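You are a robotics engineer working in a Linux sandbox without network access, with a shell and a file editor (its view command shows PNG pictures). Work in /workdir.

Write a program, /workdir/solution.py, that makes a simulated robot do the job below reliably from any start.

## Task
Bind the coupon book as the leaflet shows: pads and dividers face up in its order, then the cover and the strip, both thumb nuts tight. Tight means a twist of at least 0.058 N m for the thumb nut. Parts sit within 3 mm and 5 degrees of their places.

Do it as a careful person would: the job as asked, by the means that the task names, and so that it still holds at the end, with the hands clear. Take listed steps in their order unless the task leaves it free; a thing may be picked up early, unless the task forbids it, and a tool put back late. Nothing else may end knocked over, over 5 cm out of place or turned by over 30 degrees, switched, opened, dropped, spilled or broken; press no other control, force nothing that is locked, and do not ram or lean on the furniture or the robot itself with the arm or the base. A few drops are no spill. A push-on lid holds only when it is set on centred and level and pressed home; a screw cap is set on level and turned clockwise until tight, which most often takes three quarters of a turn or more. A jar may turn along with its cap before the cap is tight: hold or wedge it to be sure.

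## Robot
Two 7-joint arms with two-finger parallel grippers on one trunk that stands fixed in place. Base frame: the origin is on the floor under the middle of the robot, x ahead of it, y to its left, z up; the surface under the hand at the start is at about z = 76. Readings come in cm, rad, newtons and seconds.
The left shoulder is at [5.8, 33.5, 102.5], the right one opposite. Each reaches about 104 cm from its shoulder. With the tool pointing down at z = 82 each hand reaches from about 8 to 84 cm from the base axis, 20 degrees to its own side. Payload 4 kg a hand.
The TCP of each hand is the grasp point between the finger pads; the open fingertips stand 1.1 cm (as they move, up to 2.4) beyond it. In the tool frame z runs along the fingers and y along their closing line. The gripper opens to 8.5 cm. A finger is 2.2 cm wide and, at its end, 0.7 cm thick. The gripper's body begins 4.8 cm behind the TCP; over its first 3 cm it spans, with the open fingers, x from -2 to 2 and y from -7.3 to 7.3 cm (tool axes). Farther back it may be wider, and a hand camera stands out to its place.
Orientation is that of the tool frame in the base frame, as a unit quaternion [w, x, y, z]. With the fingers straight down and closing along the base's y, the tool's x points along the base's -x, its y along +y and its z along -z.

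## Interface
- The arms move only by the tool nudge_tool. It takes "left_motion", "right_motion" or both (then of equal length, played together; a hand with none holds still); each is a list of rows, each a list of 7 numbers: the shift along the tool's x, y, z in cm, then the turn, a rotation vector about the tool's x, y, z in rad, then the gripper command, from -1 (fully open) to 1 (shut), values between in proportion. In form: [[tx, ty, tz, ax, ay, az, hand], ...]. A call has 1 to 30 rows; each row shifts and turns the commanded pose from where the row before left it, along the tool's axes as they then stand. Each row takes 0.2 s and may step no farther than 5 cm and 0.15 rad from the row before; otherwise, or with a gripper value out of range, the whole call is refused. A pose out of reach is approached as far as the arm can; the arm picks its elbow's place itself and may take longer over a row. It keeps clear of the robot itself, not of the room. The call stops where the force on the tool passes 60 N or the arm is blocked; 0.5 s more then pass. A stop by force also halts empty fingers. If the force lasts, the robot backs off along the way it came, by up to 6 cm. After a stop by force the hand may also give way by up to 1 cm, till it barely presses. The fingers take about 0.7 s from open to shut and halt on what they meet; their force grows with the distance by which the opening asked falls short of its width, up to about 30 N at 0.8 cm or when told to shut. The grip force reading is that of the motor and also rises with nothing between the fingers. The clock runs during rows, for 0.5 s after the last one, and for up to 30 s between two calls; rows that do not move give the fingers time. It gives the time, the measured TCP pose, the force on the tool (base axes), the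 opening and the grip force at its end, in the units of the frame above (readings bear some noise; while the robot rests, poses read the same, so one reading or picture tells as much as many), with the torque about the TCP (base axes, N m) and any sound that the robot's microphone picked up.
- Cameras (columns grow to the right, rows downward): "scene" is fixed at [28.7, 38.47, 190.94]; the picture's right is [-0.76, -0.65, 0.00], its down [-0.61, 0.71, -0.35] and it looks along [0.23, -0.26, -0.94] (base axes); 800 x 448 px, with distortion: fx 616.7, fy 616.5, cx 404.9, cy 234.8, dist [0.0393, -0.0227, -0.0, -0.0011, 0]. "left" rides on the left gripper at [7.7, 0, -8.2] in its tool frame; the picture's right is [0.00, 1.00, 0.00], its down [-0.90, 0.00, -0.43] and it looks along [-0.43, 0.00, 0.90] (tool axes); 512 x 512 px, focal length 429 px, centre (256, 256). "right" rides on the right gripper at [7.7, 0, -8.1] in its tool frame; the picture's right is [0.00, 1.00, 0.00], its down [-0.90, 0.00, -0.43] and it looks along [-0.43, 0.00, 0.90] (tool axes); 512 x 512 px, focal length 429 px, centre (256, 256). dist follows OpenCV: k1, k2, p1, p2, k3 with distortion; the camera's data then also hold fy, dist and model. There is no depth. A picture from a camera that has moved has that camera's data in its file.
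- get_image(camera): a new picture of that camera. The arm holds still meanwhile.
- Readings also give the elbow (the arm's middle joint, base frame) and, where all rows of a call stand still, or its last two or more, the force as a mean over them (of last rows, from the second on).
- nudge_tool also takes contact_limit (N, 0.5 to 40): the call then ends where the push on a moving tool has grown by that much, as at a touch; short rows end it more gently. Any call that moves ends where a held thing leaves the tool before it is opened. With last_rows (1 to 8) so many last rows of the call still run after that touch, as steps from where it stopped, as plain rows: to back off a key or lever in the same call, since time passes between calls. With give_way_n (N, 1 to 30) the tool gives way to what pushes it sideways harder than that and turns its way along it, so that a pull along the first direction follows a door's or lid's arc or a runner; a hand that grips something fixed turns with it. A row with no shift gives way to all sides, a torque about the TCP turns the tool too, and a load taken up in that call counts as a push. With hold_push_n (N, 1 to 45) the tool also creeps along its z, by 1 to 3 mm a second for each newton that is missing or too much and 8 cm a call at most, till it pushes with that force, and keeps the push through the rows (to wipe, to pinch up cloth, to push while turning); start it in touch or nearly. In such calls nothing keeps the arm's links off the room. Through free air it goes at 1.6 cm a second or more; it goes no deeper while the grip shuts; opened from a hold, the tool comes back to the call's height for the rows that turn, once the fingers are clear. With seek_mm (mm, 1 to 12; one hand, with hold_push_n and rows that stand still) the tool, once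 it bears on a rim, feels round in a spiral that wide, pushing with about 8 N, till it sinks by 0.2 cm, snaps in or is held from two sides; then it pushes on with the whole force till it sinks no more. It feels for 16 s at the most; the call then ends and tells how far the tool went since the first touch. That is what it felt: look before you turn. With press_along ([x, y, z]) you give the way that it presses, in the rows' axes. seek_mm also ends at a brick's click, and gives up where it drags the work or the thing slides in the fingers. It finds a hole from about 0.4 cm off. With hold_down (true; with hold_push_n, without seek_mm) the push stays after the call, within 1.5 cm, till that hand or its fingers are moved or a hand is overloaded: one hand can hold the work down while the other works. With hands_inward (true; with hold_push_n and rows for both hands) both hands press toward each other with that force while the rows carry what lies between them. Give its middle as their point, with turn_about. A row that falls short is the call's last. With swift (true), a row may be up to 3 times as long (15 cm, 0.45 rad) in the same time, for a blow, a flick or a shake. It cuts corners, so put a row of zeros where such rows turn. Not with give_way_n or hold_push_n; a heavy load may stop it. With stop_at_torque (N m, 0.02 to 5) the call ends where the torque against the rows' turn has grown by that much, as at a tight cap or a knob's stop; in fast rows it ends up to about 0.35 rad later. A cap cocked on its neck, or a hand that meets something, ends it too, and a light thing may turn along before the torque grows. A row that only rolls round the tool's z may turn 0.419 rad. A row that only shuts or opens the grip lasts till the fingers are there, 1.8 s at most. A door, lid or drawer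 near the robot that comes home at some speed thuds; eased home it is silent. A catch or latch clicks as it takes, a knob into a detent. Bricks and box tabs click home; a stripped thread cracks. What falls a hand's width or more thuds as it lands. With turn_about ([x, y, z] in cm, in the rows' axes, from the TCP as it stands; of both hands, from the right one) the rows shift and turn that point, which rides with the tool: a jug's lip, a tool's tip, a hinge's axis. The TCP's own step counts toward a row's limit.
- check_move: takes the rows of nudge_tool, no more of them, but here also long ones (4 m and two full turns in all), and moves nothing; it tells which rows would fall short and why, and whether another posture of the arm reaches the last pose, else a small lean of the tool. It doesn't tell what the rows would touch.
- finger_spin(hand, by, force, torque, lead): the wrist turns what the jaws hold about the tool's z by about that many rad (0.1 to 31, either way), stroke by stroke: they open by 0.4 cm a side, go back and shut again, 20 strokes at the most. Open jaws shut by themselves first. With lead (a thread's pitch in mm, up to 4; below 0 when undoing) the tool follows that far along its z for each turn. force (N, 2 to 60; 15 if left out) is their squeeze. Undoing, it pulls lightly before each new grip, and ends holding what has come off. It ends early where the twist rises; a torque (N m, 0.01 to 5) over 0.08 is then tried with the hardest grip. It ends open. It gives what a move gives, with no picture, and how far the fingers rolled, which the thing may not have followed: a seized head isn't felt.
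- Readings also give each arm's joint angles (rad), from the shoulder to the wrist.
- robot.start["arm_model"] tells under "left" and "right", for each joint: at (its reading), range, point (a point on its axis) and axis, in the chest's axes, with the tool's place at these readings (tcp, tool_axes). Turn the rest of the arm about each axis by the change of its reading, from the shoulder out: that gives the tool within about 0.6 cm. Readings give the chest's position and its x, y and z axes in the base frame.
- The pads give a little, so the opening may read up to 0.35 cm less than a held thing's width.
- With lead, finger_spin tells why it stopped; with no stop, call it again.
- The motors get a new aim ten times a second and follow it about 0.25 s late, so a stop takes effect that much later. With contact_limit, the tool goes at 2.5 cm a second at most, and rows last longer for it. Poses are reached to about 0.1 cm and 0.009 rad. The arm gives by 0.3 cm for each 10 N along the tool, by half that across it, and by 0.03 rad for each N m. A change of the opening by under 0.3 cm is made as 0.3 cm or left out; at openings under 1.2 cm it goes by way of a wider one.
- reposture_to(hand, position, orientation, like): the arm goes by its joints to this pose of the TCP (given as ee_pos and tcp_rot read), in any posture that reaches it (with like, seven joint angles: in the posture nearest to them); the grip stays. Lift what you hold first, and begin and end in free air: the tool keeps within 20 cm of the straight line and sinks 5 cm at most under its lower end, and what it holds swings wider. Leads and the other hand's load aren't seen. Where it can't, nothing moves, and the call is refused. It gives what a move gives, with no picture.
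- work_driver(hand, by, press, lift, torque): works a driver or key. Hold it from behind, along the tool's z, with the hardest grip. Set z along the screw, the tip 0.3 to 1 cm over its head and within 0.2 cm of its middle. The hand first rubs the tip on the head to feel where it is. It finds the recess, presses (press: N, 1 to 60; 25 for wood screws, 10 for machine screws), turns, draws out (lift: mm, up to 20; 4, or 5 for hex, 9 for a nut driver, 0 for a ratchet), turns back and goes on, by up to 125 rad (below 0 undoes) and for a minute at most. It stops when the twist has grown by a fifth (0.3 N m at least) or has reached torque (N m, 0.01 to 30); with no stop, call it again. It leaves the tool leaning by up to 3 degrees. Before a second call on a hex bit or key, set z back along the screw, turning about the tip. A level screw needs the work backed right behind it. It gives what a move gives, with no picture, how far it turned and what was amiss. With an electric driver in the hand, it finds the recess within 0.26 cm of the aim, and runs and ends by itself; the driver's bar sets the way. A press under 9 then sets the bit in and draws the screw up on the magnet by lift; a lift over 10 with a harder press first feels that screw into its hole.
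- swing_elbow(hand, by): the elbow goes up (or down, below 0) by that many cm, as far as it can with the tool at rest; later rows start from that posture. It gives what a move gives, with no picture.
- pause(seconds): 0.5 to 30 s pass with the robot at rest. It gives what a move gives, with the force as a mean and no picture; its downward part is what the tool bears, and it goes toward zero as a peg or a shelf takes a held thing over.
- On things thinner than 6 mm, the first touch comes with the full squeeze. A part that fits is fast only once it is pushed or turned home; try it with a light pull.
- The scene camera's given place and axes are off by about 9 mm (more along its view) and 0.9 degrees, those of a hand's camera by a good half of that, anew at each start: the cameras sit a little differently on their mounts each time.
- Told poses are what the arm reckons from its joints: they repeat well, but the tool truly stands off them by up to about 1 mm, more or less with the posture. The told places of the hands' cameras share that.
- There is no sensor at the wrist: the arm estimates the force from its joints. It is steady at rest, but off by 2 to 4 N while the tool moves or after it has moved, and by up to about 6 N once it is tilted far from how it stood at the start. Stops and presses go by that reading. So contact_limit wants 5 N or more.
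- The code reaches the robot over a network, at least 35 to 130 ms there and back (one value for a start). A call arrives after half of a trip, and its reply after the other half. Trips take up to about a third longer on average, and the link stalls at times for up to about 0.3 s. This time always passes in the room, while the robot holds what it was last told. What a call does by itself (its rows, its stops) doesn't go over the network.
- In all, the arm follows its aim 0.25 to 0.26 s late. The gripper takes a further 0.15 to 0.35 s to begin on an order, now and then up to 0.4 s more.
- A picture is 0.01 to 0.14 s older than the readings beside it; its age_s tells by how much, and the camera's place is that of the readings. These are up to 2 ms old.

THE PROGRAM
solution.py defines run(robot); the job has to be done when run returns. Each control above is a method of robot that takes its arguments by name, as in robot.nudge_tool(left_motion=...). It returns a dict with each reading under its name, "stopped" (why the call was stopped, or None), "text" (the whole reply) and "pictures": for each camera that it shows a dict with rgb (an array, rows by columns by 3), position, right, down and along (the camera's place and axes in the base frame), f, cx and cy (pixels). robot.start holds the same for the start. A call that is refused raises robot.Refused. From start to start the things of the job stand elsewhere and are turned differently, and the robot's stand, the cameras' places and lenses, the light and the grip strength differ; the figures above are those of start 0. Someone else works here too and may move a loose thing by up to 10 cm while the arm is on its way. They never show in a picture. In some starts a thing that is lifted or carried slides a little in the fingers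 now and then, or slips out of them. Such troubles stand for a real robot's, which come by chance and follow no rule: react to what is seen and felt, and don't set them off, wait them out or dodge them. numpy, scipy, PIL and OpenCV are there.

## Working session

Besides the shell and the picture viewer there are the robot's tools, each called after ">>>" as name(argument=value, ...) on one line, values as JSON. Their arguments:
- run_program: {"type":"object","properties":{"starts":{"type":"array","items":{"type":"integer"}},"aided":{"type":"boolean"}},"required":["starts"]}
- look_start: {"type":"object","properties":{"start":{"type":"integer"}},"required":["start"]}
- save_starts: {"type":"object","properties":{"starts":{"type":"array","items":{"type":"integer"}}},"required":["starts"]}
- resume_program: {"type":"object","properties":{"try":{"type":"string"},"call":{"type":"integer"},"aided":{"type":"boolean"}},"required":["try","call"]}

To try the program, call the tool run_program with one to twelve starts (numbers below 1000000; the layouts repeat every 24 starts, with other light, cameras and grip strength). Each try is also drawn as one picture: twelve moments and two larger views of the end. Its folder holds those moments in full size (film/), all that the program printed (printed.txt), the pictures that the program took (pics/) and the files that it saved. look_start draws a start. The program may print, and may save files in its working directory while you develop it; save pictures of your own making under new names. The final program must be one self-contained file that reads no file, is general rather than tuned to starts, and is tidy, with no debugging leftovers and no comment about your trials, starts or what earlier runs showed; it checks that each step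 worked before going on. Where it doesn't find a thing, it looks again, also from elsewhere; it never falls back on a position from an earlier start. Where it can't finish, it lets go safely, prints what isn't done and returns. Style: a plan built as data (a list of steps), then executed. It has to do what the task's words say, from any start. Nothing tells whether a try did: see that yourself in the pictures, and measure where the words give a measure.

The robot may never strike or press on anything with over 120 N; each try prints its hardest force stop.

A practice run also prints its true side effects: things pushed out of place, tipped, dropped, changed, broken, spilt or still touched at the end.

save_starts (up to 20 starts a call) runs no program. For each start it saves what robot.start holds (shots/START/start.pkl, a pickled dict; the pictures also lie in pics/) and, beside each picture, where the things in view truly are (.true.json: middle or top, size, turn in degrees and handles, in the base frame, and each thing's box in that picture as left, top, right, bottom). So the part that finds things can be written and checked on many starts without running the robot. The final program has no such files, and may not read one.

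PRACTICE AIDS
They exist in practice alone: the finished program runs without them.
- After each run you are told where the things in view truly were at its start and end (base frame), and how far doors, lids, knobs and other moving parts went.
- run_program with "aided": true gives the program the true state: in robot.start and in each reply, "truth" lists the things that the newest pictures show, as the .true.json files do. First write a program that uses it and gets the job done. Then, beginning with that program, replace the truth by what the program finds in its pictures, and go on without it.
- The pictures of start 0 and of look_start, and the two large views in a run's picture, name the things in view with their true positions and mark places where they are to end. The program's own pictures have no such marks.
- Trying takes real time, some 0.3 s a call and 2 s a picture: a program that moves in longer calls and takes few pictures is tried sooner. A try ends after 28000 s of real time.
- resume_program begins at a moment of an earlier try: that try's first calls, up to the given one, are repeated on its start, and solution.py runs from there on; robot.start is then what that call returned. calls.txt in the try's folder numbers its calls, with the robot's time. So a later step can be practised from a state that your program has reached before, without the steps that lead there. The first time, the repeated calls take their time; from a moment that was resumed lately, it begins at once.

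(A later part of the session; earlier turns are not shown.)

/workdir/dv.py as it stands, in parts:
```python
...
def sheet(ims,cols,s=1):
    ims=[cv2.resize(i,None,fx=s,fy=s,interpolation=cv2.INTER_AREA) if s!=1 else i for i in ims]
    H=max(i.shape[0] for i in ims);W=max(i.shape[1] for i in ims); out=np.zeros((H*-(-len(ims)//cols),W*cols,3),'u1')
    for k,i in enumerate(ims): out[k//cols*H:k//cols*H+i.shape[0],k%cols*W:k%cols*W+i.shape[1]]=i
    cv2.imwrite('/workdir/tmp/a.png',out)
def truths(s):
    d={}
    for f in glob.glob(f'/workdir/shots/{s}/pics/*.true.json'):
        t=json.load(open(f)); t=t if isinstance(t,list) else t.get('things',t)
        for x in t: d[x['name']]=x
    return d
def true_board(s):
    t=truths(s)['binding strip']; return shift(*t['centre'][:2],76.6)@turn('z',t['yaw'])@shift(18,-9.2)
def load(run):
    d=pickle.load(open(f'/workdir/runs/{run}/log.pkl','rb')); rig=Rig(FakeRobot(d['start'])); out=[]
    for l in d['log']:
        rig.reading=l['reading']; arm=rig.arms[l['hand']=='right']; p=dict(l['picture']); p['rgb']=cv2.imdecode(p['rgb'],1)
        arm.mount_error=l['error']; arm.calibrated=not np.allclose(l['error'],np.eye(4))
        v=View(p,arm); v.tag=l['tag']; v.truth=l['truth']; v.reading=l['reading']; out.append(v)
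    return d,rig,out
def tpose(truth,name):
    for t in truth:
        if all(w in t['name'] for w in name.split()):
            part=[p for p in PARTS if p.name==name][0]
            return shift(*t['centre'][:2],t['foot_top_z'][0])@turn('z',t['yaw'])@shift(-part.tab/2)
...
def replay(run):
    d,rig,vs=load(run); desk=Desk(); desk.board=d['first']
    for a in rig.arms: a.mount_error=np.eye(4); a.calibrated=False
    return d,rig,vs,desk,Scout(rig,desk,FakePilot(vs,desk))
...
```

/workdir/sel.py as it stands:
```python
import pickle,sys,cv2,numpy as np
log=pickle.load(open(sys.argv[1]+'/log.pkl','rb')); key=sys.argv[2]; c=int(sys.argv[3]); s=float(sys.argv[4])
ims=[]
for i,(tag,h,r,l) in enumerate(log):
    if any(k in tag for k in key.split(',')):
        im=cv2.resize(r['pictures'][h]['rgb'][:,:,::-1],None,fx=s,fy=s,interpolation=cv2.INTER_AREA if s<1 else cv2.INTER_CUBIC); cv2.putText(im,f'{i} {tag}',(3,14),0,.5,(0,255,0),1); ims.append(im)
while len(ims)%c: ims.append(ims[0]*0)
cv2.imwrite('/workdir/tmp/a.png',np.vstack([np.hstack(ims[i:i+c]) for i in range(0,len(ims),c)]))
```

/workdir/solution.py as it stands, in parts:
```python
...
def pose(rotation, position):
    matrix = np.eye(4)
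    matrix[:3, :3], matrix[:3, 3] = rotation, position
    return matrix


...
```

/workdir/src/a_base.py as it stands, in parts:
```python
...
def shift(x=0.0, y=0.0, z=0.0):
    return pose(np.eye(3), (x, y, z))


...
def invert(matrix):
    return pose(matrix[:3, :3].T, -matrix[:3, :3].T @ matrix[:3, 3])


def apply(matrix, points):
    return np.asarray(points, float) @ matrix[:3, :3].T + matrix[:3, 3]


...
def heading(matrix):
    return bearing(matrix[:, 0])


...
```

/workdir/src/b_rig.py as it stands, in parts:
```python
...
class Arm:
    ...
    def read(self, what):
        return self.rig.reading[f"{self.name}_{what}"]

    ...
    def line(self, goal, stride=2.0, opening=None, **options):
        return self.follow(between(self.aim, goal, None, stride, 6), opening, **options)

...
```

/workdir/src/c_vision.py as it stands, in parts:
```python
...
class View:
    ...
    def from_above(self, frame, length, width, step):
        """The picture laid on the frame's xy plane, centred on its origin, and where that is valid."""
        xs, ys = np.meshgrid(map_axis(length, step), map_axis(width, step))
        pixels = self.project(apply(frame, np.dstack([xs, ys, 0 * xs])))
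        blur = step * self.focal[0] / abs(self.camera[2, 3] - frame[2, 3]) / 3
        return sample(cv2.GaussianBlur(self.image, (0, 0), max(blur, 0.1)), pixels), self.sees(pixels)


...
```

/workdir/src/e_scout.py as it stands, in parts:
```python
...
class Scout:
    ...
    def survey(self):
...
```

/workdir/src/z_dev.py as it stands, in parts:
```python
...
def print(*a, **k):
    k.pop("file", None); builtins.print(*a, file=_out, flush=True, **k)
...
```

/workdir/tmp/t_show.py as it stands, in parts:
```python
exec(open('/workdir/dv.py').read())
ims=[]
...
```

```bash
cd /workdir; cut -c1-330 runs/012_start14/printed.txt | head -70; echo; sed -n '/^def rp/,$p' runs/011_start14/solution.py | cut -c1-260
```

```text
still [46.24, 44.91, 84.42] F [-1.0, -0.8, 0.0] M [-0.02, 0.11, 0.0] w 1.59 18.5 q7 -0.88 yaw 90.2 None None 246.8
press [46.3, 44.92, 84.43] F [-4.6, -1.9, 10.6] M [-0.15, 0.06, -0.01] w 1.59 18.7 q7 -0.878 yaw 90.2 None None 247.7
turn [46.29, 44.91, 84.33] F [-1.8, -0.2, -0.1] M [0.25, 0.06, 0.09] w 1.56 18.8 q7 -0.618 yaw 71.3 stopped in row 3 (left hand): the torque grew by the amount asked; the commanded pose is now the measured one None 249.1
   TRUTH [('thumb nut', [46.3, 44.9, 82.2], 125.0, 1, [81.6, 82.8]), ('back cover', [44.4, 40.9, 79.3], -90.0, 1, [76.6, 82.1])]
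more [46.31, 44.94, 84.26] F [-2.9, 0.1, 8.5] M [-0.12, 0.36, 0.21] w 1.56 19.3 q7 -0.536 yaw 65.6 None None 250.6
   TRUTH [('thumb nut', [46.3, 44.9, 82.2], 120.0, 1, [81.6, 82.8]), ('back cover', [44.5, 40.9, 79.3], -90.0, 1, [76.6, 82.1])]
more [46.36, 44.96, 84.24] F [-3.4, -1.1, 8.4] M [0.01, 0.03, 0.15] w 1.56 18.6 q7 -0.456 yaw 60.0 None None 252.1
   TRUTH [('thumb nut', [46.3, 44.9, 82.2], 115.0, 1, [81.6, 82.8]), ('back cover', [44.5, 40.9, 79.4], -90.0, 1, [76.6, 82.1])]
more [46.31, 44.96, 84.2] F [-4.4, -1.1, 11.5] M [0.34, 0.03, 0.13] w 1.56 19.4 q7 -0.375 yaw 54.3 None None 253.5
   TRUTH [('thumb nut', [46.3, 44.9, 82.2], 110.0, 1, [81.6, 82.8]), ('back cover', [44.5, 40.9, 79.3], -90.0, 1, [76.6, 82.1])]
more [46.28, 44.96, 84.18] F [-4.1, 0.2, 10.1] M [0.04, -0.04, -0.08] w 1.56 19.2 q7 -0.298 yaw 48.7 None None 255.0
   TRUTH [('thumb nut', [46.3, 44.9, 82.2], 105.0, 0, [81.6, 82.8]), ('back cover', [44.5, 40.9, 79.3], -90.0, 0, [76.6, 82.1])]
more [46.3, 44.97, 84.15] F [-3.6, 0.6, 10.3] M [0.17, -0.01, -0.02] w 1.56 18.9 q7 -0.218 yaw 42.9 None None 256.4
   TRUTH [('thumb nut', [46.3, 44.9, 82.2], 100.0, 0, [81.6, 82.8]), ('back cover', [44.5, 40.9, 79.3], -90.0, 0, [76.6, 82.1])]
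more [46.35, 44.99, 84.12] F [-3.7, 0.0, 10.3] M [0.03, 0.28, 0.0] w 1.56 18.9 q7 -0.138 yaw 37.1 None None 257.9
   TRUTH [('thumb nut', [46.4, 44.9, 82.2], 94.0, 0, [81.6, 82.8]), ('back cover', [44.5, 40.9, 79.3], -90.0, 0, [76.6, 82.1])]
```

```bash
cd /workdir; cut -c1-300 runs/011_start14/printed.txt | tail -50; cut -c1-260 runs/015_start14/printed.txt | head -40;  cut -c1-260 runs/016_start14/printed.txt | head -40
```

```text
left_ee_pos: [45.86, 44.76, 83.55]
left_tcp_rot: [0.006, -0.686, 0.728, 0.004]
left_wrist_force: [-0.6, 0.4, -0.1]
left_mean force: [-0.62, 0.26, -0.08]
left_moment: [-0.05, -0.11, 0.07]
left_width: 2.49
left_grip_force: 0.0
left_joint angles: [-0.606, 0.588, -0.466, 1.906, 0.4, 0.733, 1.536]
left_elbow: [24.61, 46.7, 137.58]
right_ee_pos: [29.96, -44.98, 110.0]
right_tcp_rot: [0.0, 0.0, 1.0, 0.0]
right_wrist_force: [0.0, -1.3, -0.4]
right_mean force: [-0.01, -1.27, -0.41]
right_moment: [-0.06, 0.0, 0.02]
right_width: 8.52
right_grip_force: 0.1
right_joint angles: [1.073, -0.426, 1.033, 1.808, 0.363, 1.562, 3.056]
right_elbow: [-1.3, -48.29, 141.02]
chest position: [-0.01, 0.0, 102.48]
chest axes: [[1.0, 0.0, 0.0], [0.0, 1.0, 0.0], [0.0, 0.0, 1.0]]
fingers rolled: 6.301
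strokes: 4
   TRUTH [{'name': 'thumb nut', 'centre': [45.9, 44.7, 82.0], 'yaw': 146.0, 'tilt': 0, 'foot_top_z': [81.3, 82.6]}, {'name': 'thumb nut', 'centre': [46.1, 50.9, 77.2], 'yaw': 54.0, 'tilt': 0, 'foot_top_z': [76.6, 77.8]}, {'name': 'back cover', 'centre': [44.0, 40.7, 79.3], 'yaw': -91.0, 'tilt': 0, '
spin l [45.82 44.81 83.57]  F [-0.7, -0.5, -0.2] M [0.1, -0.15, 0.03] w 2.49 0.0 stop the twist at the wrist rose to the torque asked for q [-0.65  0.6  -0.52  1.91  0.46  0.74  1.69]  t 378.1
   EXTRA {'fingers rolled': 2.897, 'strokes': 4}
time_s: 378.1
left_ee_pos: [45.82, 44.81, 83.57]
left_tcp_rot: [0.008, -0.607, 0.794, 0.005]
left_wrist_force: [-0.7, -0.5, -0.2]
left_mean force: [-0.89, -0.41, 0.02]
left_moment: [0.1, -0.15, 0.03]
left_width: 2.49
left_grip_force: 0.0
left_joint angles: [-0.646, 0.599, -0.525, 1.911, 0.457, 0.74, 1.689]
left_elbow: [24.3, 47.59, 137.39]
right_ee_pos: [29.96, -44.98, 110.0]
right_tcp_rot: [0.0, 0.0, 1.0, 0.0]
right_wrist_force: [-0.2, -1.2, 0.1]
right_mean force: [-0.17, -1.21, 0.09]
right_moment: [0.07, 0.06, -0.01]
right_width: 8.52
right_grip_force: 0.1
right_joint angles: [1.073, -0.428, 1.035, 1.808, 0.365, 1.562, 3.056]
right_elbow: [-1.3, -48.29, 141.02]
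chest position: [-0.01, 0.0, 102.48]
chest axes: [[1.0, 0.0, 0.0], [0.0, 1.0, 0.0], [0.0, 0.0, 1.0]]
fingers rolled: 2.897
strokes: 4
stopped: the twist at the wrist rose to the torque asked for
   TRUTH [{'name': 'thumb nut', 'centre': [45.8, 44.6, 81.9], 'yaw': -47.0, 'tilt': 0, 'foot_top_z': [81.3, 82.6]}, {'name': 'thumb nut', 'centre': [46.1, 50.9, 77.2], 'yaw': 54.0, 'tilt': 0, 'foot_top_z': [76.6, 77.8]}, {'name': 'back cover', 'centre': [43.2, 48.1, 79.3], 'yaw': 151.0, 'tilt': 0, '
0 [ 0.    0.24  0.14 -0.07  0.16 -0.06 -0.02  0.14  0.18  0.12  0.04  0.19  0.2   0.06  0.11  0.03 -0.06  0.2 ] mean 0.089 28.7 [46.31, 44.89, 84.42] 1.075 None [-1.3, -1.7, 9.1] 281.4 []
   TRUTH [('thumb nut', [46.3, 44.9, 82.1], -117.0, 0, [81.5, 82.8]), ('back cover', [44.5, 40.9, 79.3], -90.0, 0, [76.6, 82.0])]
1 [ 0.18 -0.01  0.13  0.15 -0.13  0.31  0.08 -0.01  0.24  0.05  0.17  0.02  0.1   0.2   0.17  0.12  0.11  0.13] mean 0.112 29.3 [46.28, 44.88, 84.39] 1.169 None [-0.8, -0.6, 10.3] 304.6 []
   TRUTH [('thumb nut', [46.2, 45.0, 82.1], -15.0, 0, [81.5, 82.7]), ('back cover', [44.4, 41.0, 79.3], -90.0, 0, [76.6, 82.0])]
2 [ 0.08  0.12  0.08  0.07  0.04  0.02 -0.1   0.11 -0.07  0.28 -0.02 -0.08  0.05  0.08  0.11  0.09  0.15  0.27] mean 0.071 28.5 [46.25, 44.93, 84.42] 1.161 None [-0.3, 0.0, 9.2] 327.9 []
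   TRUTH [('thumb nut', [46.2, 44.9, 82.0], 89.0, 0, [81.4, 82.7]), ('back cover', [44.4, 40.9, 79.3], -90.0, 0, [76.6, 82.0])]
3 [ 0.22  0.19  0.07  0.25  0.06  0.16  0.03 -0.07  0.04  0.01  0.1  -0.03  0.05  0.09  0.02  0.23  0.17  0.  ] mean 0.088 28.7 [46.27, 44.9, 84.45] 1.161 None [0.8, 0.1, 9.4] 351.0 []
   TRUTH [('thumb nut', [46.2, 45.0, 82.0], -168.0, 0, [81.3, 82.6]), ('back cover', [44.4, 40.9, 79.3], -90.0, 0, [76.6, 82.0])]
4 [ 0.11 -0.21 -0.01  0.09 -0.04 -0.06  0.02 -0.02  0.1  -0.11  0.16  0.04  0.03  0.07 -0.02  0.11  0.03  0.06] mean 0.019 28.9 [46.31, 44.91, 84.4] 1.154 None [-0.6, -1.2, 9.8] 373.6 []
   TRUTH [('thumb nut', [46.3, 44.9, 81.9], -68.0, 0, [81.3, 82.5]), ('back cover', [44.5, 40.9, 79.3], -90.0, 0, [76.6, 82.0])]
5 [ 0.12  0.11  0.09  0.19  0.09  0.19 -0.12  0.15  0.13 -0.01  0.02 -0.08  0.07  0.22 -0.05  0.1   0.17  0.27] mean 0.092 29.0 [46.29, 44.9, 84.38] 1.157 None [0.0, -1.6, 10.1] 396.3 []
   TRUTH [('thumb nut', [46.2, 44.9, 81.9], 37.0, 0, [81.2, 82.5]), ('back cover', [44.4, 40.9, 79.3], -90.0, 0, [76.6, 82.0])]
6 [ 0.1   0.05  0.02  0.19  0.2  -0.07  0.09  0.05  0.03  0.26 -0.09  0.07  0.14 -0.15  0.13  0.17 -0.01  0.12] mean 0.072 28.5 [46.27, 44.91, 84.4] 1.157 None [0.1, -0.9, 10.3] 418.6 []
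   TRUTH [('thumb nut', [46.2, 44.9, 81.8], 139.0, 0, [81.2, 82.4]), ('back cover', [44.4, 40.9, 79.3], -90.0, 0, [76.6, 82.0])]
7 [ 0.12  0.18 -0.07 -0.06  0.24  0.14  0.1  -0.01 -0.04  0.12 -0.01  0.12  0.03  0.06 -0.02  0.03  0.28  0.03] mean 0.069 19.0 [46.3, 45.0, 84.76] 1.15 None [0.8, 0.0, 9.6] 440.3 []
   TRUTH [('thumb nut', [46.3, 44.9, 81.7], -114.0, 0, [81.1, 82.4]), ('back cover', [44.5, 40.9, 79.3], -90.0, 0, [76.6, 82.0])]
8 [ 0.07  0.25  0.11  0.14  0.22  0.13  0.08  0.14 -0.09 -0.03  0.06  0.01  0.06  0.13  0.11 -0.03  0.03  0.06] mean 0.081 23.5 [46.46, 45.05, 84.79] 1.166 None [0.5, -0.3, 10.0] 462.3 []
   TRUTH [('thumb nut', [46.3, 44.9, 81.7], 62.0, 0, [81.1, 82.3]), ('back cover', [44.5, 40.9, 79.3], -90.0, 0, [76.6, 82.0])]
9 [ 0.06  0.18  0.05  0.13  0.06  0.   -0.08  0.29 -0.02  0.05 -0.14  0.09  0.07  0.12  0.16  0.21  0.   -0.08] mean 0.064 23.5 [46.51, 45.05, 84.79] 1.04 None [0.5, 0.0, 10.0] 483.4 []
   TRUTH [('thumb nut', [46.3, 44.9, 81.7], 41.0, 0, [81.1, 82.3]), ('back cover', [44.5, 40.9, 79.3], -90.0, 0, [76.6, 82.0])]
10 [-0.05  0.13  0.14  0.18 -0.02  0.08  0.18 -0.02  0.07  0.07  0.04 -0.01  0.14  0.11 -0.02 -0.02  0.01  0.06] mean 0.059 23.6 [46.51, 45.03, 84.83] 0.967 None [0.6, 0.2, 10.2] 504.4 []
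   TRUTH [('thumb nut', [46.3, 44.9, 81.7], 38.0, 0, [81.1, 82.3]), ('back cover', [44.5, 40.9, 79.3], -91.0, 0, [76.6, 82.0])]
11 [ 0.01  0.06  0.27  0.09  0.04  0.    0.   -0.02  0.11  0.03  0.06  0.08  0.29 -0.05  0.06 -0.04  0.09  0.24] mean 0.073 0.0 [46.5, 45.01, 84.82] 0.942 None [0.4, 0.0, 10.2] 525.4 []
   TRUTH [('thumb nut', [46.3, 44.9, 81.7], 38.0, 0, [81.1, 82.3]), ('back cover', [44.5, 40.9, 79.3], -91.0, 0, [76.6, 82.0])]
12 [-0.05  0.07  0.03  0.19  0.14  0.11  0.06  0.13  0.16 -0.14  0.13  0.14 -0.01 -0.11  0.13  0.   -0.04  0.09] mean 0.057 0.0 [46.46, 45.05, 84.81] 0.942 None [0.3, 0.2, 10.5] 545.5 []
   TRUTH [('thumb nut', [46.3, 44.9, 81.7], 38.0, 0, [81.1, 82.3]), ('back cover', [44.5, 40.9, 79.3], -91.0, 0, [76.6, 82.0])]
move l [46.3  44.93 83.81] err [0.   0.01 0.06] rot [0. 0. 0.] F [-1.6, 1.0, -0.3] M [-0.09, -0.06, 0.19] w 2.4 0.0 stop None q [ 0.53  1.1   1.54  1.93 -1.13  1.38 -2.32]  t 552.7
0 0 mean 0.104 sd 0.113 29.2 [46.27, 44.98, 83.81] -1.738 None 573.3 []
   TRUTH [('thumb nut', [46.3, 44.8, 81.7], 2.0, 0, [81.1, 82.3]), ('back cover', [44.5, 40.9, 79.3], -91.0, 0, [76.6, 82.0])]
0 1 mean 0.077 sd 0.077 28.8 [46.3, 44.97, 83.81] -1.182 None 592.9 []
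   TRUTH [('thumb nut', [46.3, 44.7, 81.7], -32.0, 0, [81.1, 82.3]), ('back cover', [44.5, 40.8, 79.3], -91.0, 0, [76.6, 82.1])]
0 2 mean 0.092 sd 0.098 28.9 [46.35, 45.04, 83.81] -0.635 None 612.6 []
   TRUTH [('thumb nut', [46.3, 44.7, 81.7], -66.0, 0, [81.1, 82.3]), ('back cover', [44.4, 40.8, 79.3], -91.0, 0, [76.6, 82.1])]
0 3 mean 0.123 sd 0.102 28.3 [46.38, 45.04, 83.8] -0.101 None 632.4 []
   TRUTH [('thumb nut', [46.2, 44.8, 81.7], -99.0, 0, [81.1, 82.3]), ('back cover', [44.4, 40.8, 79.3], -91.0, 0, [76.6, 82.1])]
0 4 mean 0.131 sd 0.114 28.9 [46.32, 45.0, 83.79] 0.414 None 651.9 []
   TRUTH [('thumb nut', [46.1, 44.8, 81.7], -132.0, 0, [81.0, 82.3]), ('back cover', [44.3, 40.8, 79.3], -90.0, 0, [76.6, 82.1])]
0 5 mean 0.175 sd 0.082 28.7 [46.3, 44.97, 83.77] 0.923 None 671.5 []
   TRUTH [('thumb nut', [46.1, 44.9, 81.7], -167.0, 0, [81.0, 82.3]), ('back cover', [44.3, 40.9, 79.3], -90.0, 0, [76.6, 82.0])]
0 6 mean 0.136 sd 0.093 28.3 [46.31, 44.91, 83.76] 1.419 None 691.0 []
   TRUTH [('thumb nut', [46.2, 44.9, 81.7], 159.0, 0, [81.0, 82.3]), ('back cover', [44.3, 40.9, 79.3], -91.0, 0, [76.6, 82.0])]
1 0 mean 0.152 sd 0.089 29.1 [46.23, 44.95, 83.77] -1.747 None 718.5 []
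   TRUTH [('thumb nut', [46.3, 44.8, 81.7], 158.0, 0, [81.0, 82.3]), ('back cover', [44.4, 40.9, 79.3], -92.0, 0, [76.6, 82.0])]
1 1 mean 0.178 sd 0.073 28.7 [46.36, 45.03, 83.78] -1.18 None 738.1 []
   TRUTH [('thumb nut', [46.7, 44.5, 81.7], 156.0, 0, [81.0, 82.3]), ('back cover', [44.6, 40.6, 79.3], -94.0, 0, [76.6, 82.1])]
1 2 mean 0.250 sd 0.082 28.6 [46.34, 45.08, 83.79] -0.637 None 757.6 []
   TRUTH [('thumb nut', [46.4, 44.5, 81.7], 157.0, 0, [81.0, 82.3]), ('back cover', [44.4, 40.6, 79.3], -93.0, 0, [76.6, 82.1])]
1 3 mean 0.267 sd 0.072 28.7 [46.36, 44.93, 83.79] -0.099 None 777.3 []
   TRUTH [('thumb nut', [46.2, 44.6, 81.7], 158.0, 0, [81.0, 82.3]), ('back cover', [44.3, 40.7, 79.3], -92.0, 0, [76.6, 82.0])]
1 4 mean 0.216 sd 0.088 28.8 [46.31, 44.88, 83.78] 0.421 None 796.7 []
   TRUTH [('thumb nut', [46.2, 44.7, 81.7], 158.0, 0, [81.0, 82.3]), ('back cover', [44.3, 40.8, 79.3], -92.0, 0, [76.6, 82.0])]
1 5 mean 0.177 sd 0.088 29.2 [46.28, 44.88, 83.8] 0.925 None 816.2 []
   TRUTH [('thumb nut', [46.2, 44.7, 81.7], 158.0, 0, [81.0, 82.3]), ('back cover', [44.3, 40.8, 79.3], -92.0, 0, [76.6, 82.0])]
1 6 mean 0.212 sd 0.102 28.5 [46.27, 44.89, 83.79] 1.417 None 835.7 []
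   TRUTH [('thumb nut', [46.4, 44.6, 81.7], 157.0, 0, [81.0, 82.3]), ('back cover', [44.4, 40.7, 79.3], -93.0, 0, [76.6, 82.0])]
open mean 0.063 sd 0.083
open mean 0.093 sd 0.102
[46.27, 44.82, 86.89]
0.004 0.36 [46.25, 44.87, 86.8]
0.006 0.54 [46.24, 44.84, 87.7]
0.014 1.26 [46.25, 44.86, 88.65]
0.016 1.44 [46.26, 44.85, 90.47]
single 0.004 0.24 [46.25, 44.86, 90.46]
single 0.014 0.84 [46.24, 44.84, 90.96]
```

```bash
cd /workdir; grep -n -E " 24[4-7]\.[0-9] s" runs/011_start14/calls.txt runs/012_start14/calls.txt runs/014_start14/calls.txt; sed -n '/^def rp/,/^def run/p' runs/012_start14/solution.py; sed -n '/^def tr/,/^def /p' runs/012_start14/solution.py; tail -3 runs/012_start14/calls.txt
```

```text
runs/011_start14/calls.txt:171:171 246.0 s nudge_tool
runs/011_start14/calls.txt:172:172 246.1 s get_image
runs/012_start14/calls.txt:171:171 246.0 s nudge_tool
runs/012_start14/calls.txt:172:172 246.8 s nudge_tool
runs/012_start14/calls.txt:173:173 247.7 s nudge_tool
runs/014_start14/calls.txt:171:171 246.0 s nudge_tool
def rp(x,h,what):
    L=x.last; print(what,L[h+'_ee_pos'],'F',L[h+'_wrist_force'],'M',L[h+'_moment'],'w',L[h+'_width'],L[h+'_grip_force'],'q7',L[h+'_joint angles'][6],'yaw',round(np.degrees(np.arctan2(*x.pose(h)[1][1::-1,0])),1),L['stopped'],L.get('sound'),L['time_s'])
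def run(robot):
def tr(x,h,tag):
    r=x.pic(h,tag); print('   TRUTH',[(t['name'],t['centre'],t['yaw'],t['tilt'],t['foot_top_z']) for t in r['truth'] if ('nut' in t['name'] and t['centre'][2]>79) or 'back' in t['name']])
def rp(x,h,what):
185 256.5 s get_image
186 257.9 s nudge_tool
187 258.0 s get_image
```

```bash
cd /workdir; sed '/^def run/,$d' runs/012_start14/solution.py > tmp/old_head.py; cat tmp/old_head.py > solution.py; cat >> solution.py <<'E'
def run(robot):
    x=X(robot); h='left'; g=1.0; go=G(2.4)
    def nd(rows,what=None,**k):
        x.last=robot.nudge_tool(left_motion=rows,**k)
        if what: rp(x,h,what)
        return x.last
    nd([[0]*6+[go]]); nd([[0,0,0,0,0,-.19,go]]*10)
    for k in range(13):
        p,R=x.pose(h); d=R.T@(np.array([46.3,44.92,81.45+2.35])-p)
        nd([[*d,0,0,0,go]]); nd([[0]*6+[g]])
        nd([[0]*6+[g]]*3,hold_push_n=10)
        nd([[0,0,0,0,0,.25,g]]*18,f'turn{k}',hold_push_n=10)
        nd([[0]*6+[go]]); tr(x,h,'st'); nd([[0,0,-.02,0,0,-.375,go]]*12)
E
```

```text
(no output)
```

>>> resume_program(try="011_start14", call=171, aided=true)

```text
start 14: the program ran to its end; ended at 469 s after 93 calls; force stops 0; side effects: book cover is still touched; picture: runs/020_start14/film.png
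truly, at the start (base frame, cm): blue coupon pad middle [40.0, 23.0, 77.7], turned -90.0 degrees; teal tab divider middle [40.0, 58.4, 77.5], turned -90.0 degrees; green coupon pad middle [48.7, 75.5, 77.7], turned -90.0 degrees; brown tab divider middle [48.7, 5.9, 77.5], turned -90.0 degrees; yellow coupon pad middle [40.0, 6.5, 77.7], turned -90.0 degrees; red tab divider middle [31.3, 74.9, 77.5], turned -90.0 degrees; orange coupon pad middle [31.3, 59.0, 77.7], turned -90.0 degrees; white tab divider middle [48.7, 22.4, 77.5], turned -90.0 degrees; pink coupon pad middle [40.0, 75.5, 77.7], turned -90.0 degrees; floral front cover middle [31.3, 23.0, 77.5], turned -90.0 degrees; binding strip middle [48.7, 59.0, 77.5], turned -90.0 degrees; thumb nut middle [34.7, 40.9, 77.2], turned 139.0 degrees; thumb nut middle [46.1, 50.9, 77.2], turned 54.0 degrees; book leaflet middle [62.6, 40.9, 89.3], turned -90.0 degrees; back cover middle [44.5, 41.0, 79.3], turned -90.0 degrees; box lid middle [62.0, 4.0, 85.7], turned -90.0 degrees
truly, at the end (base frame, cm): blue coupon pad middle [44.4, 47.6, 77.2], turned 95.0 degrees; teal tab divider middle [44.4, 48.2, 77.5], turned 95.0 degrees; green coupon pad middle [44.4, 47.6, 77.9], turned 95.0 degrees; brown tab divider middle [44.3, 48.2, 78.3], turned 94.0 degrees; yellow coupon pad middle [44.4, 47.6, 78.7], turned 95.0 degrees; red tab divider middle [44.3, 48.2, 79.0], turned 95.0 degrees; orange coupon pad middle [44.3, 47.6, 79.4], turned 95.0 degrees; white tab divider middle [44.3, 48.2, 79.8], turned 95.0 degrees; pink coupon pad middle [44.4, 47.6, 80.1], turned 95.0 degrees; floral front cover middle [44.4, 47.5, 80.6], turned 95.0 degrees; binding strip middle [42.6, 47.4, 80.9], turned 95.0 degrees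; thumb nut middle [42.9, 43.4, 82.1], turned 55.0 degrees; thumb nut middle [40.4, 51.8, 77.2], turned -48.0 degrees; back cover middle [44.4, 47.6, 79.3], turned 95.0 degrees; grey work board middle [39.5, 41.0, 76.7], turned -90.0 degrees; book leaflet middle [67.5, 40.8, 89.3], turned -92.0 degrees
truly, parts that move: top right drawer cabinet drawer slides from 0 (shut) to 315 (open) mm: 0 at the start, 0 to 0 on the way, 0 at the end; lemon print bag clip lever turns from 0 (shut) to 20 (open) degrees: -0 at the start, -0 to -0 on the way, -0 at the end
82.7]), ('back cover', [47.7, 49.0, 79.3], 53.0, 0, [76.6, 82.0])]
turn3 [46.13, 44.8, 83.16] F [-3.0, -1.8, 8.2] M [0.25, -0.03, 0.18] w 0.0 18.9 q7 1.655 yaw -58.6 None None 309.8
   TRUTH [('thumb nut', [43.0, 46.0, 82.1], 119.0, 0, [81.5, 82.7]), ('back cover', [46.2, 49.0, 79.3], 66.0, 0, [76.6, 82.0])]
turn4 [46.11, 44.79, 83.17] F [-3.1, -1.6, 8.1] M [-0.22, 0.2, 0.08] w 0.0 18.8 q7 1.621 yaw -58.3 None None 326.8
   TRUTH [('thumb nut', [43.0, 46.0, 82.1], 119.0, 0, [81.5, 82.7]), ('back cover', [46.3, 49.0, 79.3], 66.0, 0, [76.6, 82.0])]
turn5 [46.18, 44.75, 83.15] F [-3.6, -2.0, 7.8] M [-0.1, 0.15, -0.02] w 0.0 19.1 q7 1.566 yaw -58.2 None None 343.8
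   TRUTH [('thumb nut', [42.8, 45.5, 82.1], 117.0, 0, [81.5, 82.7]), ('back cover', [45.8, 48.7, 79.3], 71.0, 0, [76.6, 82.0])]
turn6 [46.07, 44.77, 83.14] F [-3.6, -3.2, 8.9] M [-0.04, -0.02, 0.24] w 0.0 19.4 q7 1.583 yaw -58.3 None None 361.1
   TRUTH [('thumb nut', [42.8, 45.5, 82.1], 117.0, 0, [81.5, 82.7]), ('back cover', [45.8, 48.7, 79.3], 71.0, 0, [76.6, 82.0])]
turn7 [46.19, 44.76, 83.16] F [-4.0, -2.4, 9.4] M [-0.02, -0.05, 0.0] w 0.0 18.9 q7 1.559 yaw -58.2 None None 378.0
   TRUTH [('thumb nut', [43.6, 45.8, 82.1], 105.0, 0, [81.5, 82.7]), ('back cover', [46.5, 49.0, 79.3], 72.0, 0, [76.6, 82.0])]
turn8 [46.21, 44.7, 83.17] F [-3.7, -3.0, 8.0] M [-0.16, 0.13, 0.14] w 0.0 18.7 q7 1.58 yaw -58.2 None None 394.5
   TRUTH [('thumb nut', [42.9, 43.9, 82.1], 71.0, 0, [81.4, 82.7]), ('back cover', [44.6, 47.9, 79.3], 92.0, 0, [76.6, 82.0])]
turn9 [46.3, 44.74, 83.15] F [-3.1, -3.6, 11.0] M [-0.22, 0.25, 0.12] w 0.0 19.2 q7 1.625 yaw -57.9 None None 411.2
   TRUTH [('thumb nut', [43.0, 43.6, 82.1], 68.0, 0, [81.4, 82.7]), ('back cover', [44.5, 47.7, 79.3], 94.0, 0, [76.6, 82.0])]
turn10 [46.25, 44.75, 83.16] F [-3.5, -2.7, 10.9] M [0.05, -0.06, 0.11] w 0.0 18.8 q7 1.59 yaw -57.5 None None 428.4
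   TRUTH [('thumb nut', [43.0, 43.6, 82.1], 68.0, 0, [81.4, 82.7]), ('back cover', [44.5, 47.7, 79.3], 94.0, 0, [76.6, 82.0])]
turn11 [46.22, 44.7, 83.17] F [-2.6, -3.9, 8.4] M [-0.07, 0.31, 0.22] w 0.0 18.7 q7 1.541 yaw -57.5 None None 445.8
   TRUTH [('thumb nut', [42.9, 43.5, 82.1], 55.0, 0, [81.4, 82.7]), ('back cover', [44.4, 47.6, 79.3], 95.0, 0, [76.6, 82.0])]
turn12 [46.15, 44.76, 83.15] F [-2.8, -2.3, 8.0] M [-0.12, 0.2, 0.23] w 0.0 19.1 q7 1.525 yaw -57.5 None None 462.7
   TRUTH [('thumb nut', [42.9, 43.5, 82.1], 55.0, 0, [81.4, 82.7]), ('back cover', [44.4, 47.6, 79.3], 95.0, 0, [76.6, 82.0])]
```

```bash
cd /workdir; head -8 runs/020_start14/printed.txt | cut -c1-250; python sel.py runs/020_start14 st 5 0.6
```

```text
turn0 [46.34, 44.89, 83.68] F [-5.0, 0.0, 8.8] M [0.07, -0.37, 0.14] w 1.56 28.5 q7 1.166 yaw -59.0 None None 260.7
   TRUTH [('thumb nut', [46.3, 44.8, 82.1], -118.0, 0, [81.5, 82.8]), ('back cover', [44.5, 40.8, 79.3], -91.0, 0, [76.6, 82.0])]
turn1 [46.44, 44.71, 83.59] F [0.1, -4.0, 9.3] M [0.02, 0.17, 0.18] w 1.56 28.6 q7 1.443 yaw -58.8 None None 276.7
   TRUTH [('thumb nut', [46.2, 44.8, 82.1], 16.0, 0, [81.5, 82.7]), ('back cover', [46.8, 40.5, 79.3], -59.0, 0, [76.6, 82.0])]
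turn2 [46.19, 44.96, 83.14] F [-4.0, -0.6, 10.5] M [0.01, -0.04, 0.01] w 0.0 18.8 q7 1.726 yaw -58.6 None None 293.0
   TRUTH [('thumb nut', [43.9, 46.9, 82.1], 125.0, 0, [81.5, 82.7]), ('back cover', [47.7, 49.0, 79.3], 53.0, 0, [76.6, 82.0])]
turn3 [46.13, 44.8, 83.16] F [-3.0, -1.8, 8.2] M [0.25, -0.03, 0.18] w 0.0 18.9 q7 1.655 yaw -58.6 None None 309.8
   TRUTH [('thumb nut', [43.0, 46.0, 82.1], 119.0, 0, [81.5, 82.7]), ('back cover', [46.2, 49.0, 79.3], 66.0, 0, [76.6, 82.0])]
```

View /workdir/tmp/a.png

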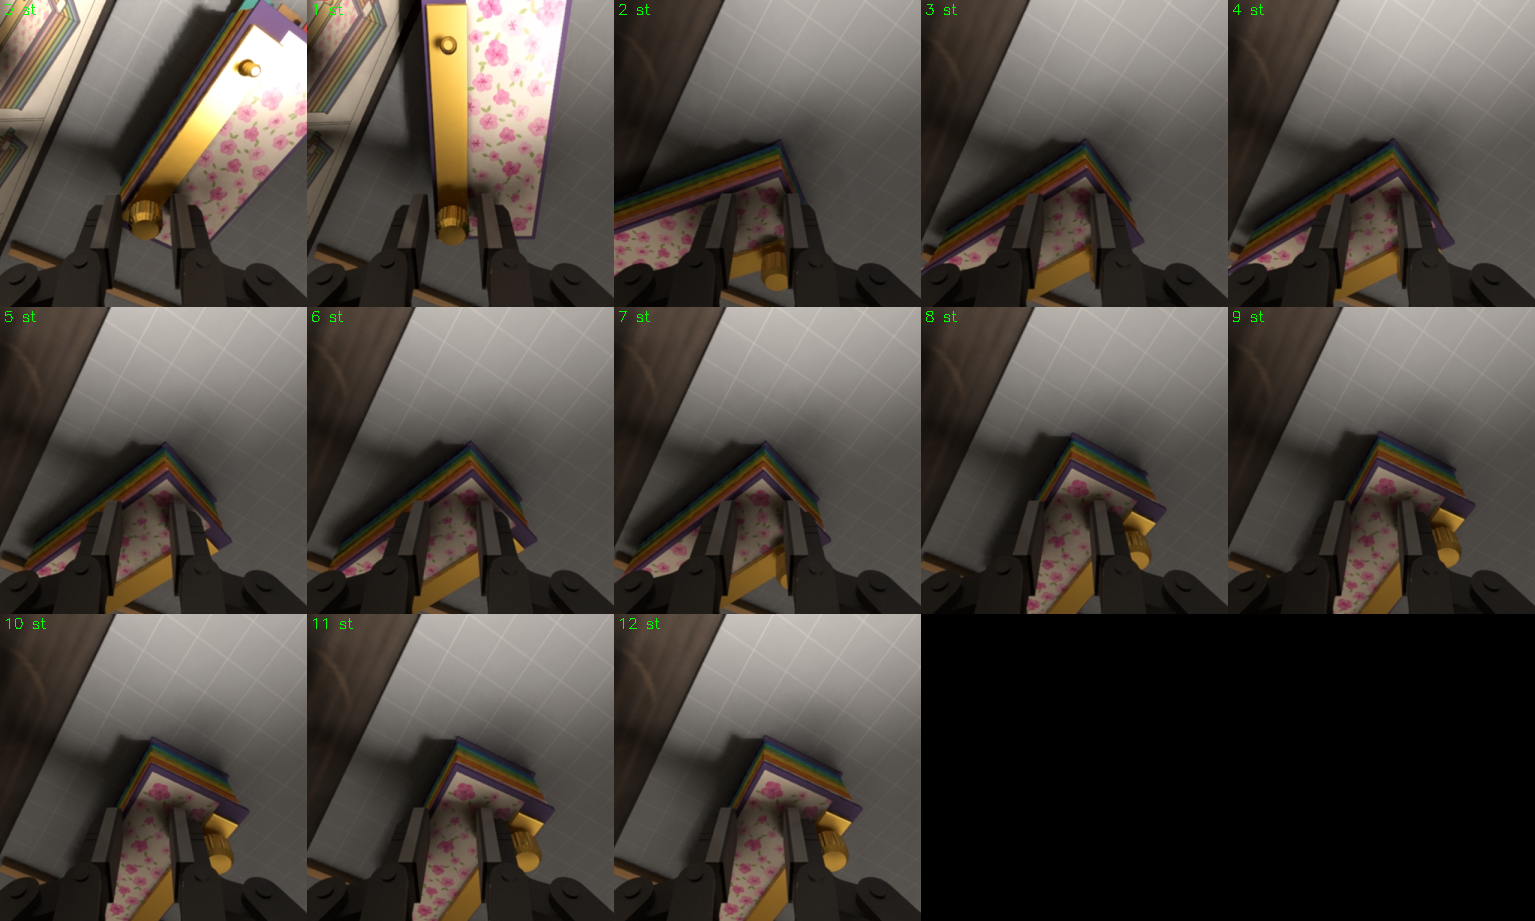

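```bash
cd /workdir; cat > tmp/t_n.py <<'E'
exec(open('/workdir/dv.py').read())
for s in range(28):
    B=true_board(s)@shift(0,5.0); ns=set()
    for f in glob.glob(f'/workdir/shots/{s}/pics/*.true.json'):
        for t in json.load(open(f))['things']:
            if 'nut' in t['name']: ns.add(tuple(apply(invert(B),t['centre'])[:2].round(1).tolist()))
    o=apply(invert(true_board(s)@shift(-18,9.2)),(0,0,0))
    print(s,'%.0f'%heading(B),o[:2].round(0),sorted(ns))
d,rig,vs,desk,sc=replay('019_start1')
try: sc.survey()
except Trouble as e: print(e)
T=sum([v.truth for v in vs[:10]],[]); P=tpose(T,'front cover')
ims=[v.from_above(P@shift(z=.25),14,8,.02)[0].astype('u1')[:,:,::-1].copy() for v in vs[2:4]]
for im in ims:
    for x in np.arange(-7,7.1,.5): cv2.line(im,(int(350+x*50),0),(int(350+x*50),12 if x%1 else 24),(0,255,0))
    for y in np.arange(-4,4.1,.5): cv2.line(im,(0,int(200+y*50)),(12 if y%1 else 24,int(200+y*50)),(0,255,0))
    g=im.astype(float).min(2); r=g[100:250].mean(0); c=g[:,150:550].mean(1)
    for a,m in((r,350),(c,200)):
        dd=np.abs(np.gradient(a)); print([round((i-m)/50,2) for i in range(3,len(a)-3) if dd[i]>3 and dd[i]==dd[i-3:i+4].max()])
sheet(ims,2)
E
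python tmp/t_n.py
```

```text
0 -135 [ 64. -49.] [(-2.0, -6.0), (7.2, -6.6)]
1 -135 [ 64. -49.] [(-8.8, -13.5), (-0.1, 6.1)]
2 -135 [ 69. -44.] [(2.2, 6.2), (9.6, -13.4)]
3 -135 [ 64. -49.] [(-6.4, -9.7), (7.5, -6.9)]
4 -135 [ 59. -54.] [(-5.2, -15.0), (-2.0, 4.9)]
5 -135 [ 74. -44.] [(-2.5, 5.1), (3.2, -6.4)]
6 -90 [ 59. -49.] [(7.9, 5.4), (30.4, -15.8)]
7 -135 [ 64. -49.] [(-4.7, -15.9), (4.8, -9.1)]
8 -90 [ 59. -49.] [(-0.9, 6.0), (9.1, -13.3)]
9 -90 [ 54. -49.] [(-0.4, -8.2), (6.8, -8.2)]
10 -135 [ 59. -54.] [(-2.8, -6.2), (-2.4, 5.4)]
11 -135 [ 69. -49.] [(-2.7, -16.9), (-1.6, -5.7)]
12 -135 [ 69. -44.] [(8.8, -14.3), (9.2, 0.8)]
13 -90 [ 54. -49.] [(9.1, 4.7)]
14 -90 [ 59. -49.] [(-9.9, 1.6), (0.1, -9.8)]
15 -135 [ 69. -49.] [(-1.5, -6.5), (9.6, -2.9)]
16 -90 [ 59. -49.] [(-3.6, -5.6), (1.1, -17.4)]
17 -90 [ 54. -49.] [(-2.1, -7.1), (30.3, -15.9)]
18 -90 [ 54. -54.] [(-5.3, -16.6), (-4.4, -7.7)]
19 -135 [ 69. -49.] [(3.9, -6.4), (5.1, -16.1)]
20 -135 [ 69. -44.] [(2.7, -17.5), (33.5, -13.4)]
21 -135 [ 69. -49.] [(-6.7, -16.3), (8.3, -14.9)]
22 -90 [ 54. -54.] [(-7.9, -5.0), (7.8, -16.4)]
23 -135 [ 64. -49.] [(-4.5, -14.4), (9.2, -8.5)]
24 -135 [ 64. -49.] [(-2.0, -6.0), (7.2, -6.6)]
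25 -135 [ 64. -49.] [(-8.8, -13.5), (-0.1, 6.1)]
26 -135 [ 69. -44.] [(2.2, 6.2), (9.7, -13.3)]
27 -135 [ 64. -49.] [(-6.4, -9.7), (7.5, -6.9)]
[-6.14, -5.86]
[-2.72, -2.56, 1.18, 2.8]
[-5.88, 5.98, 6.22]
[-2.76, -2.54, 1.2, 2.82, 3.42]
```

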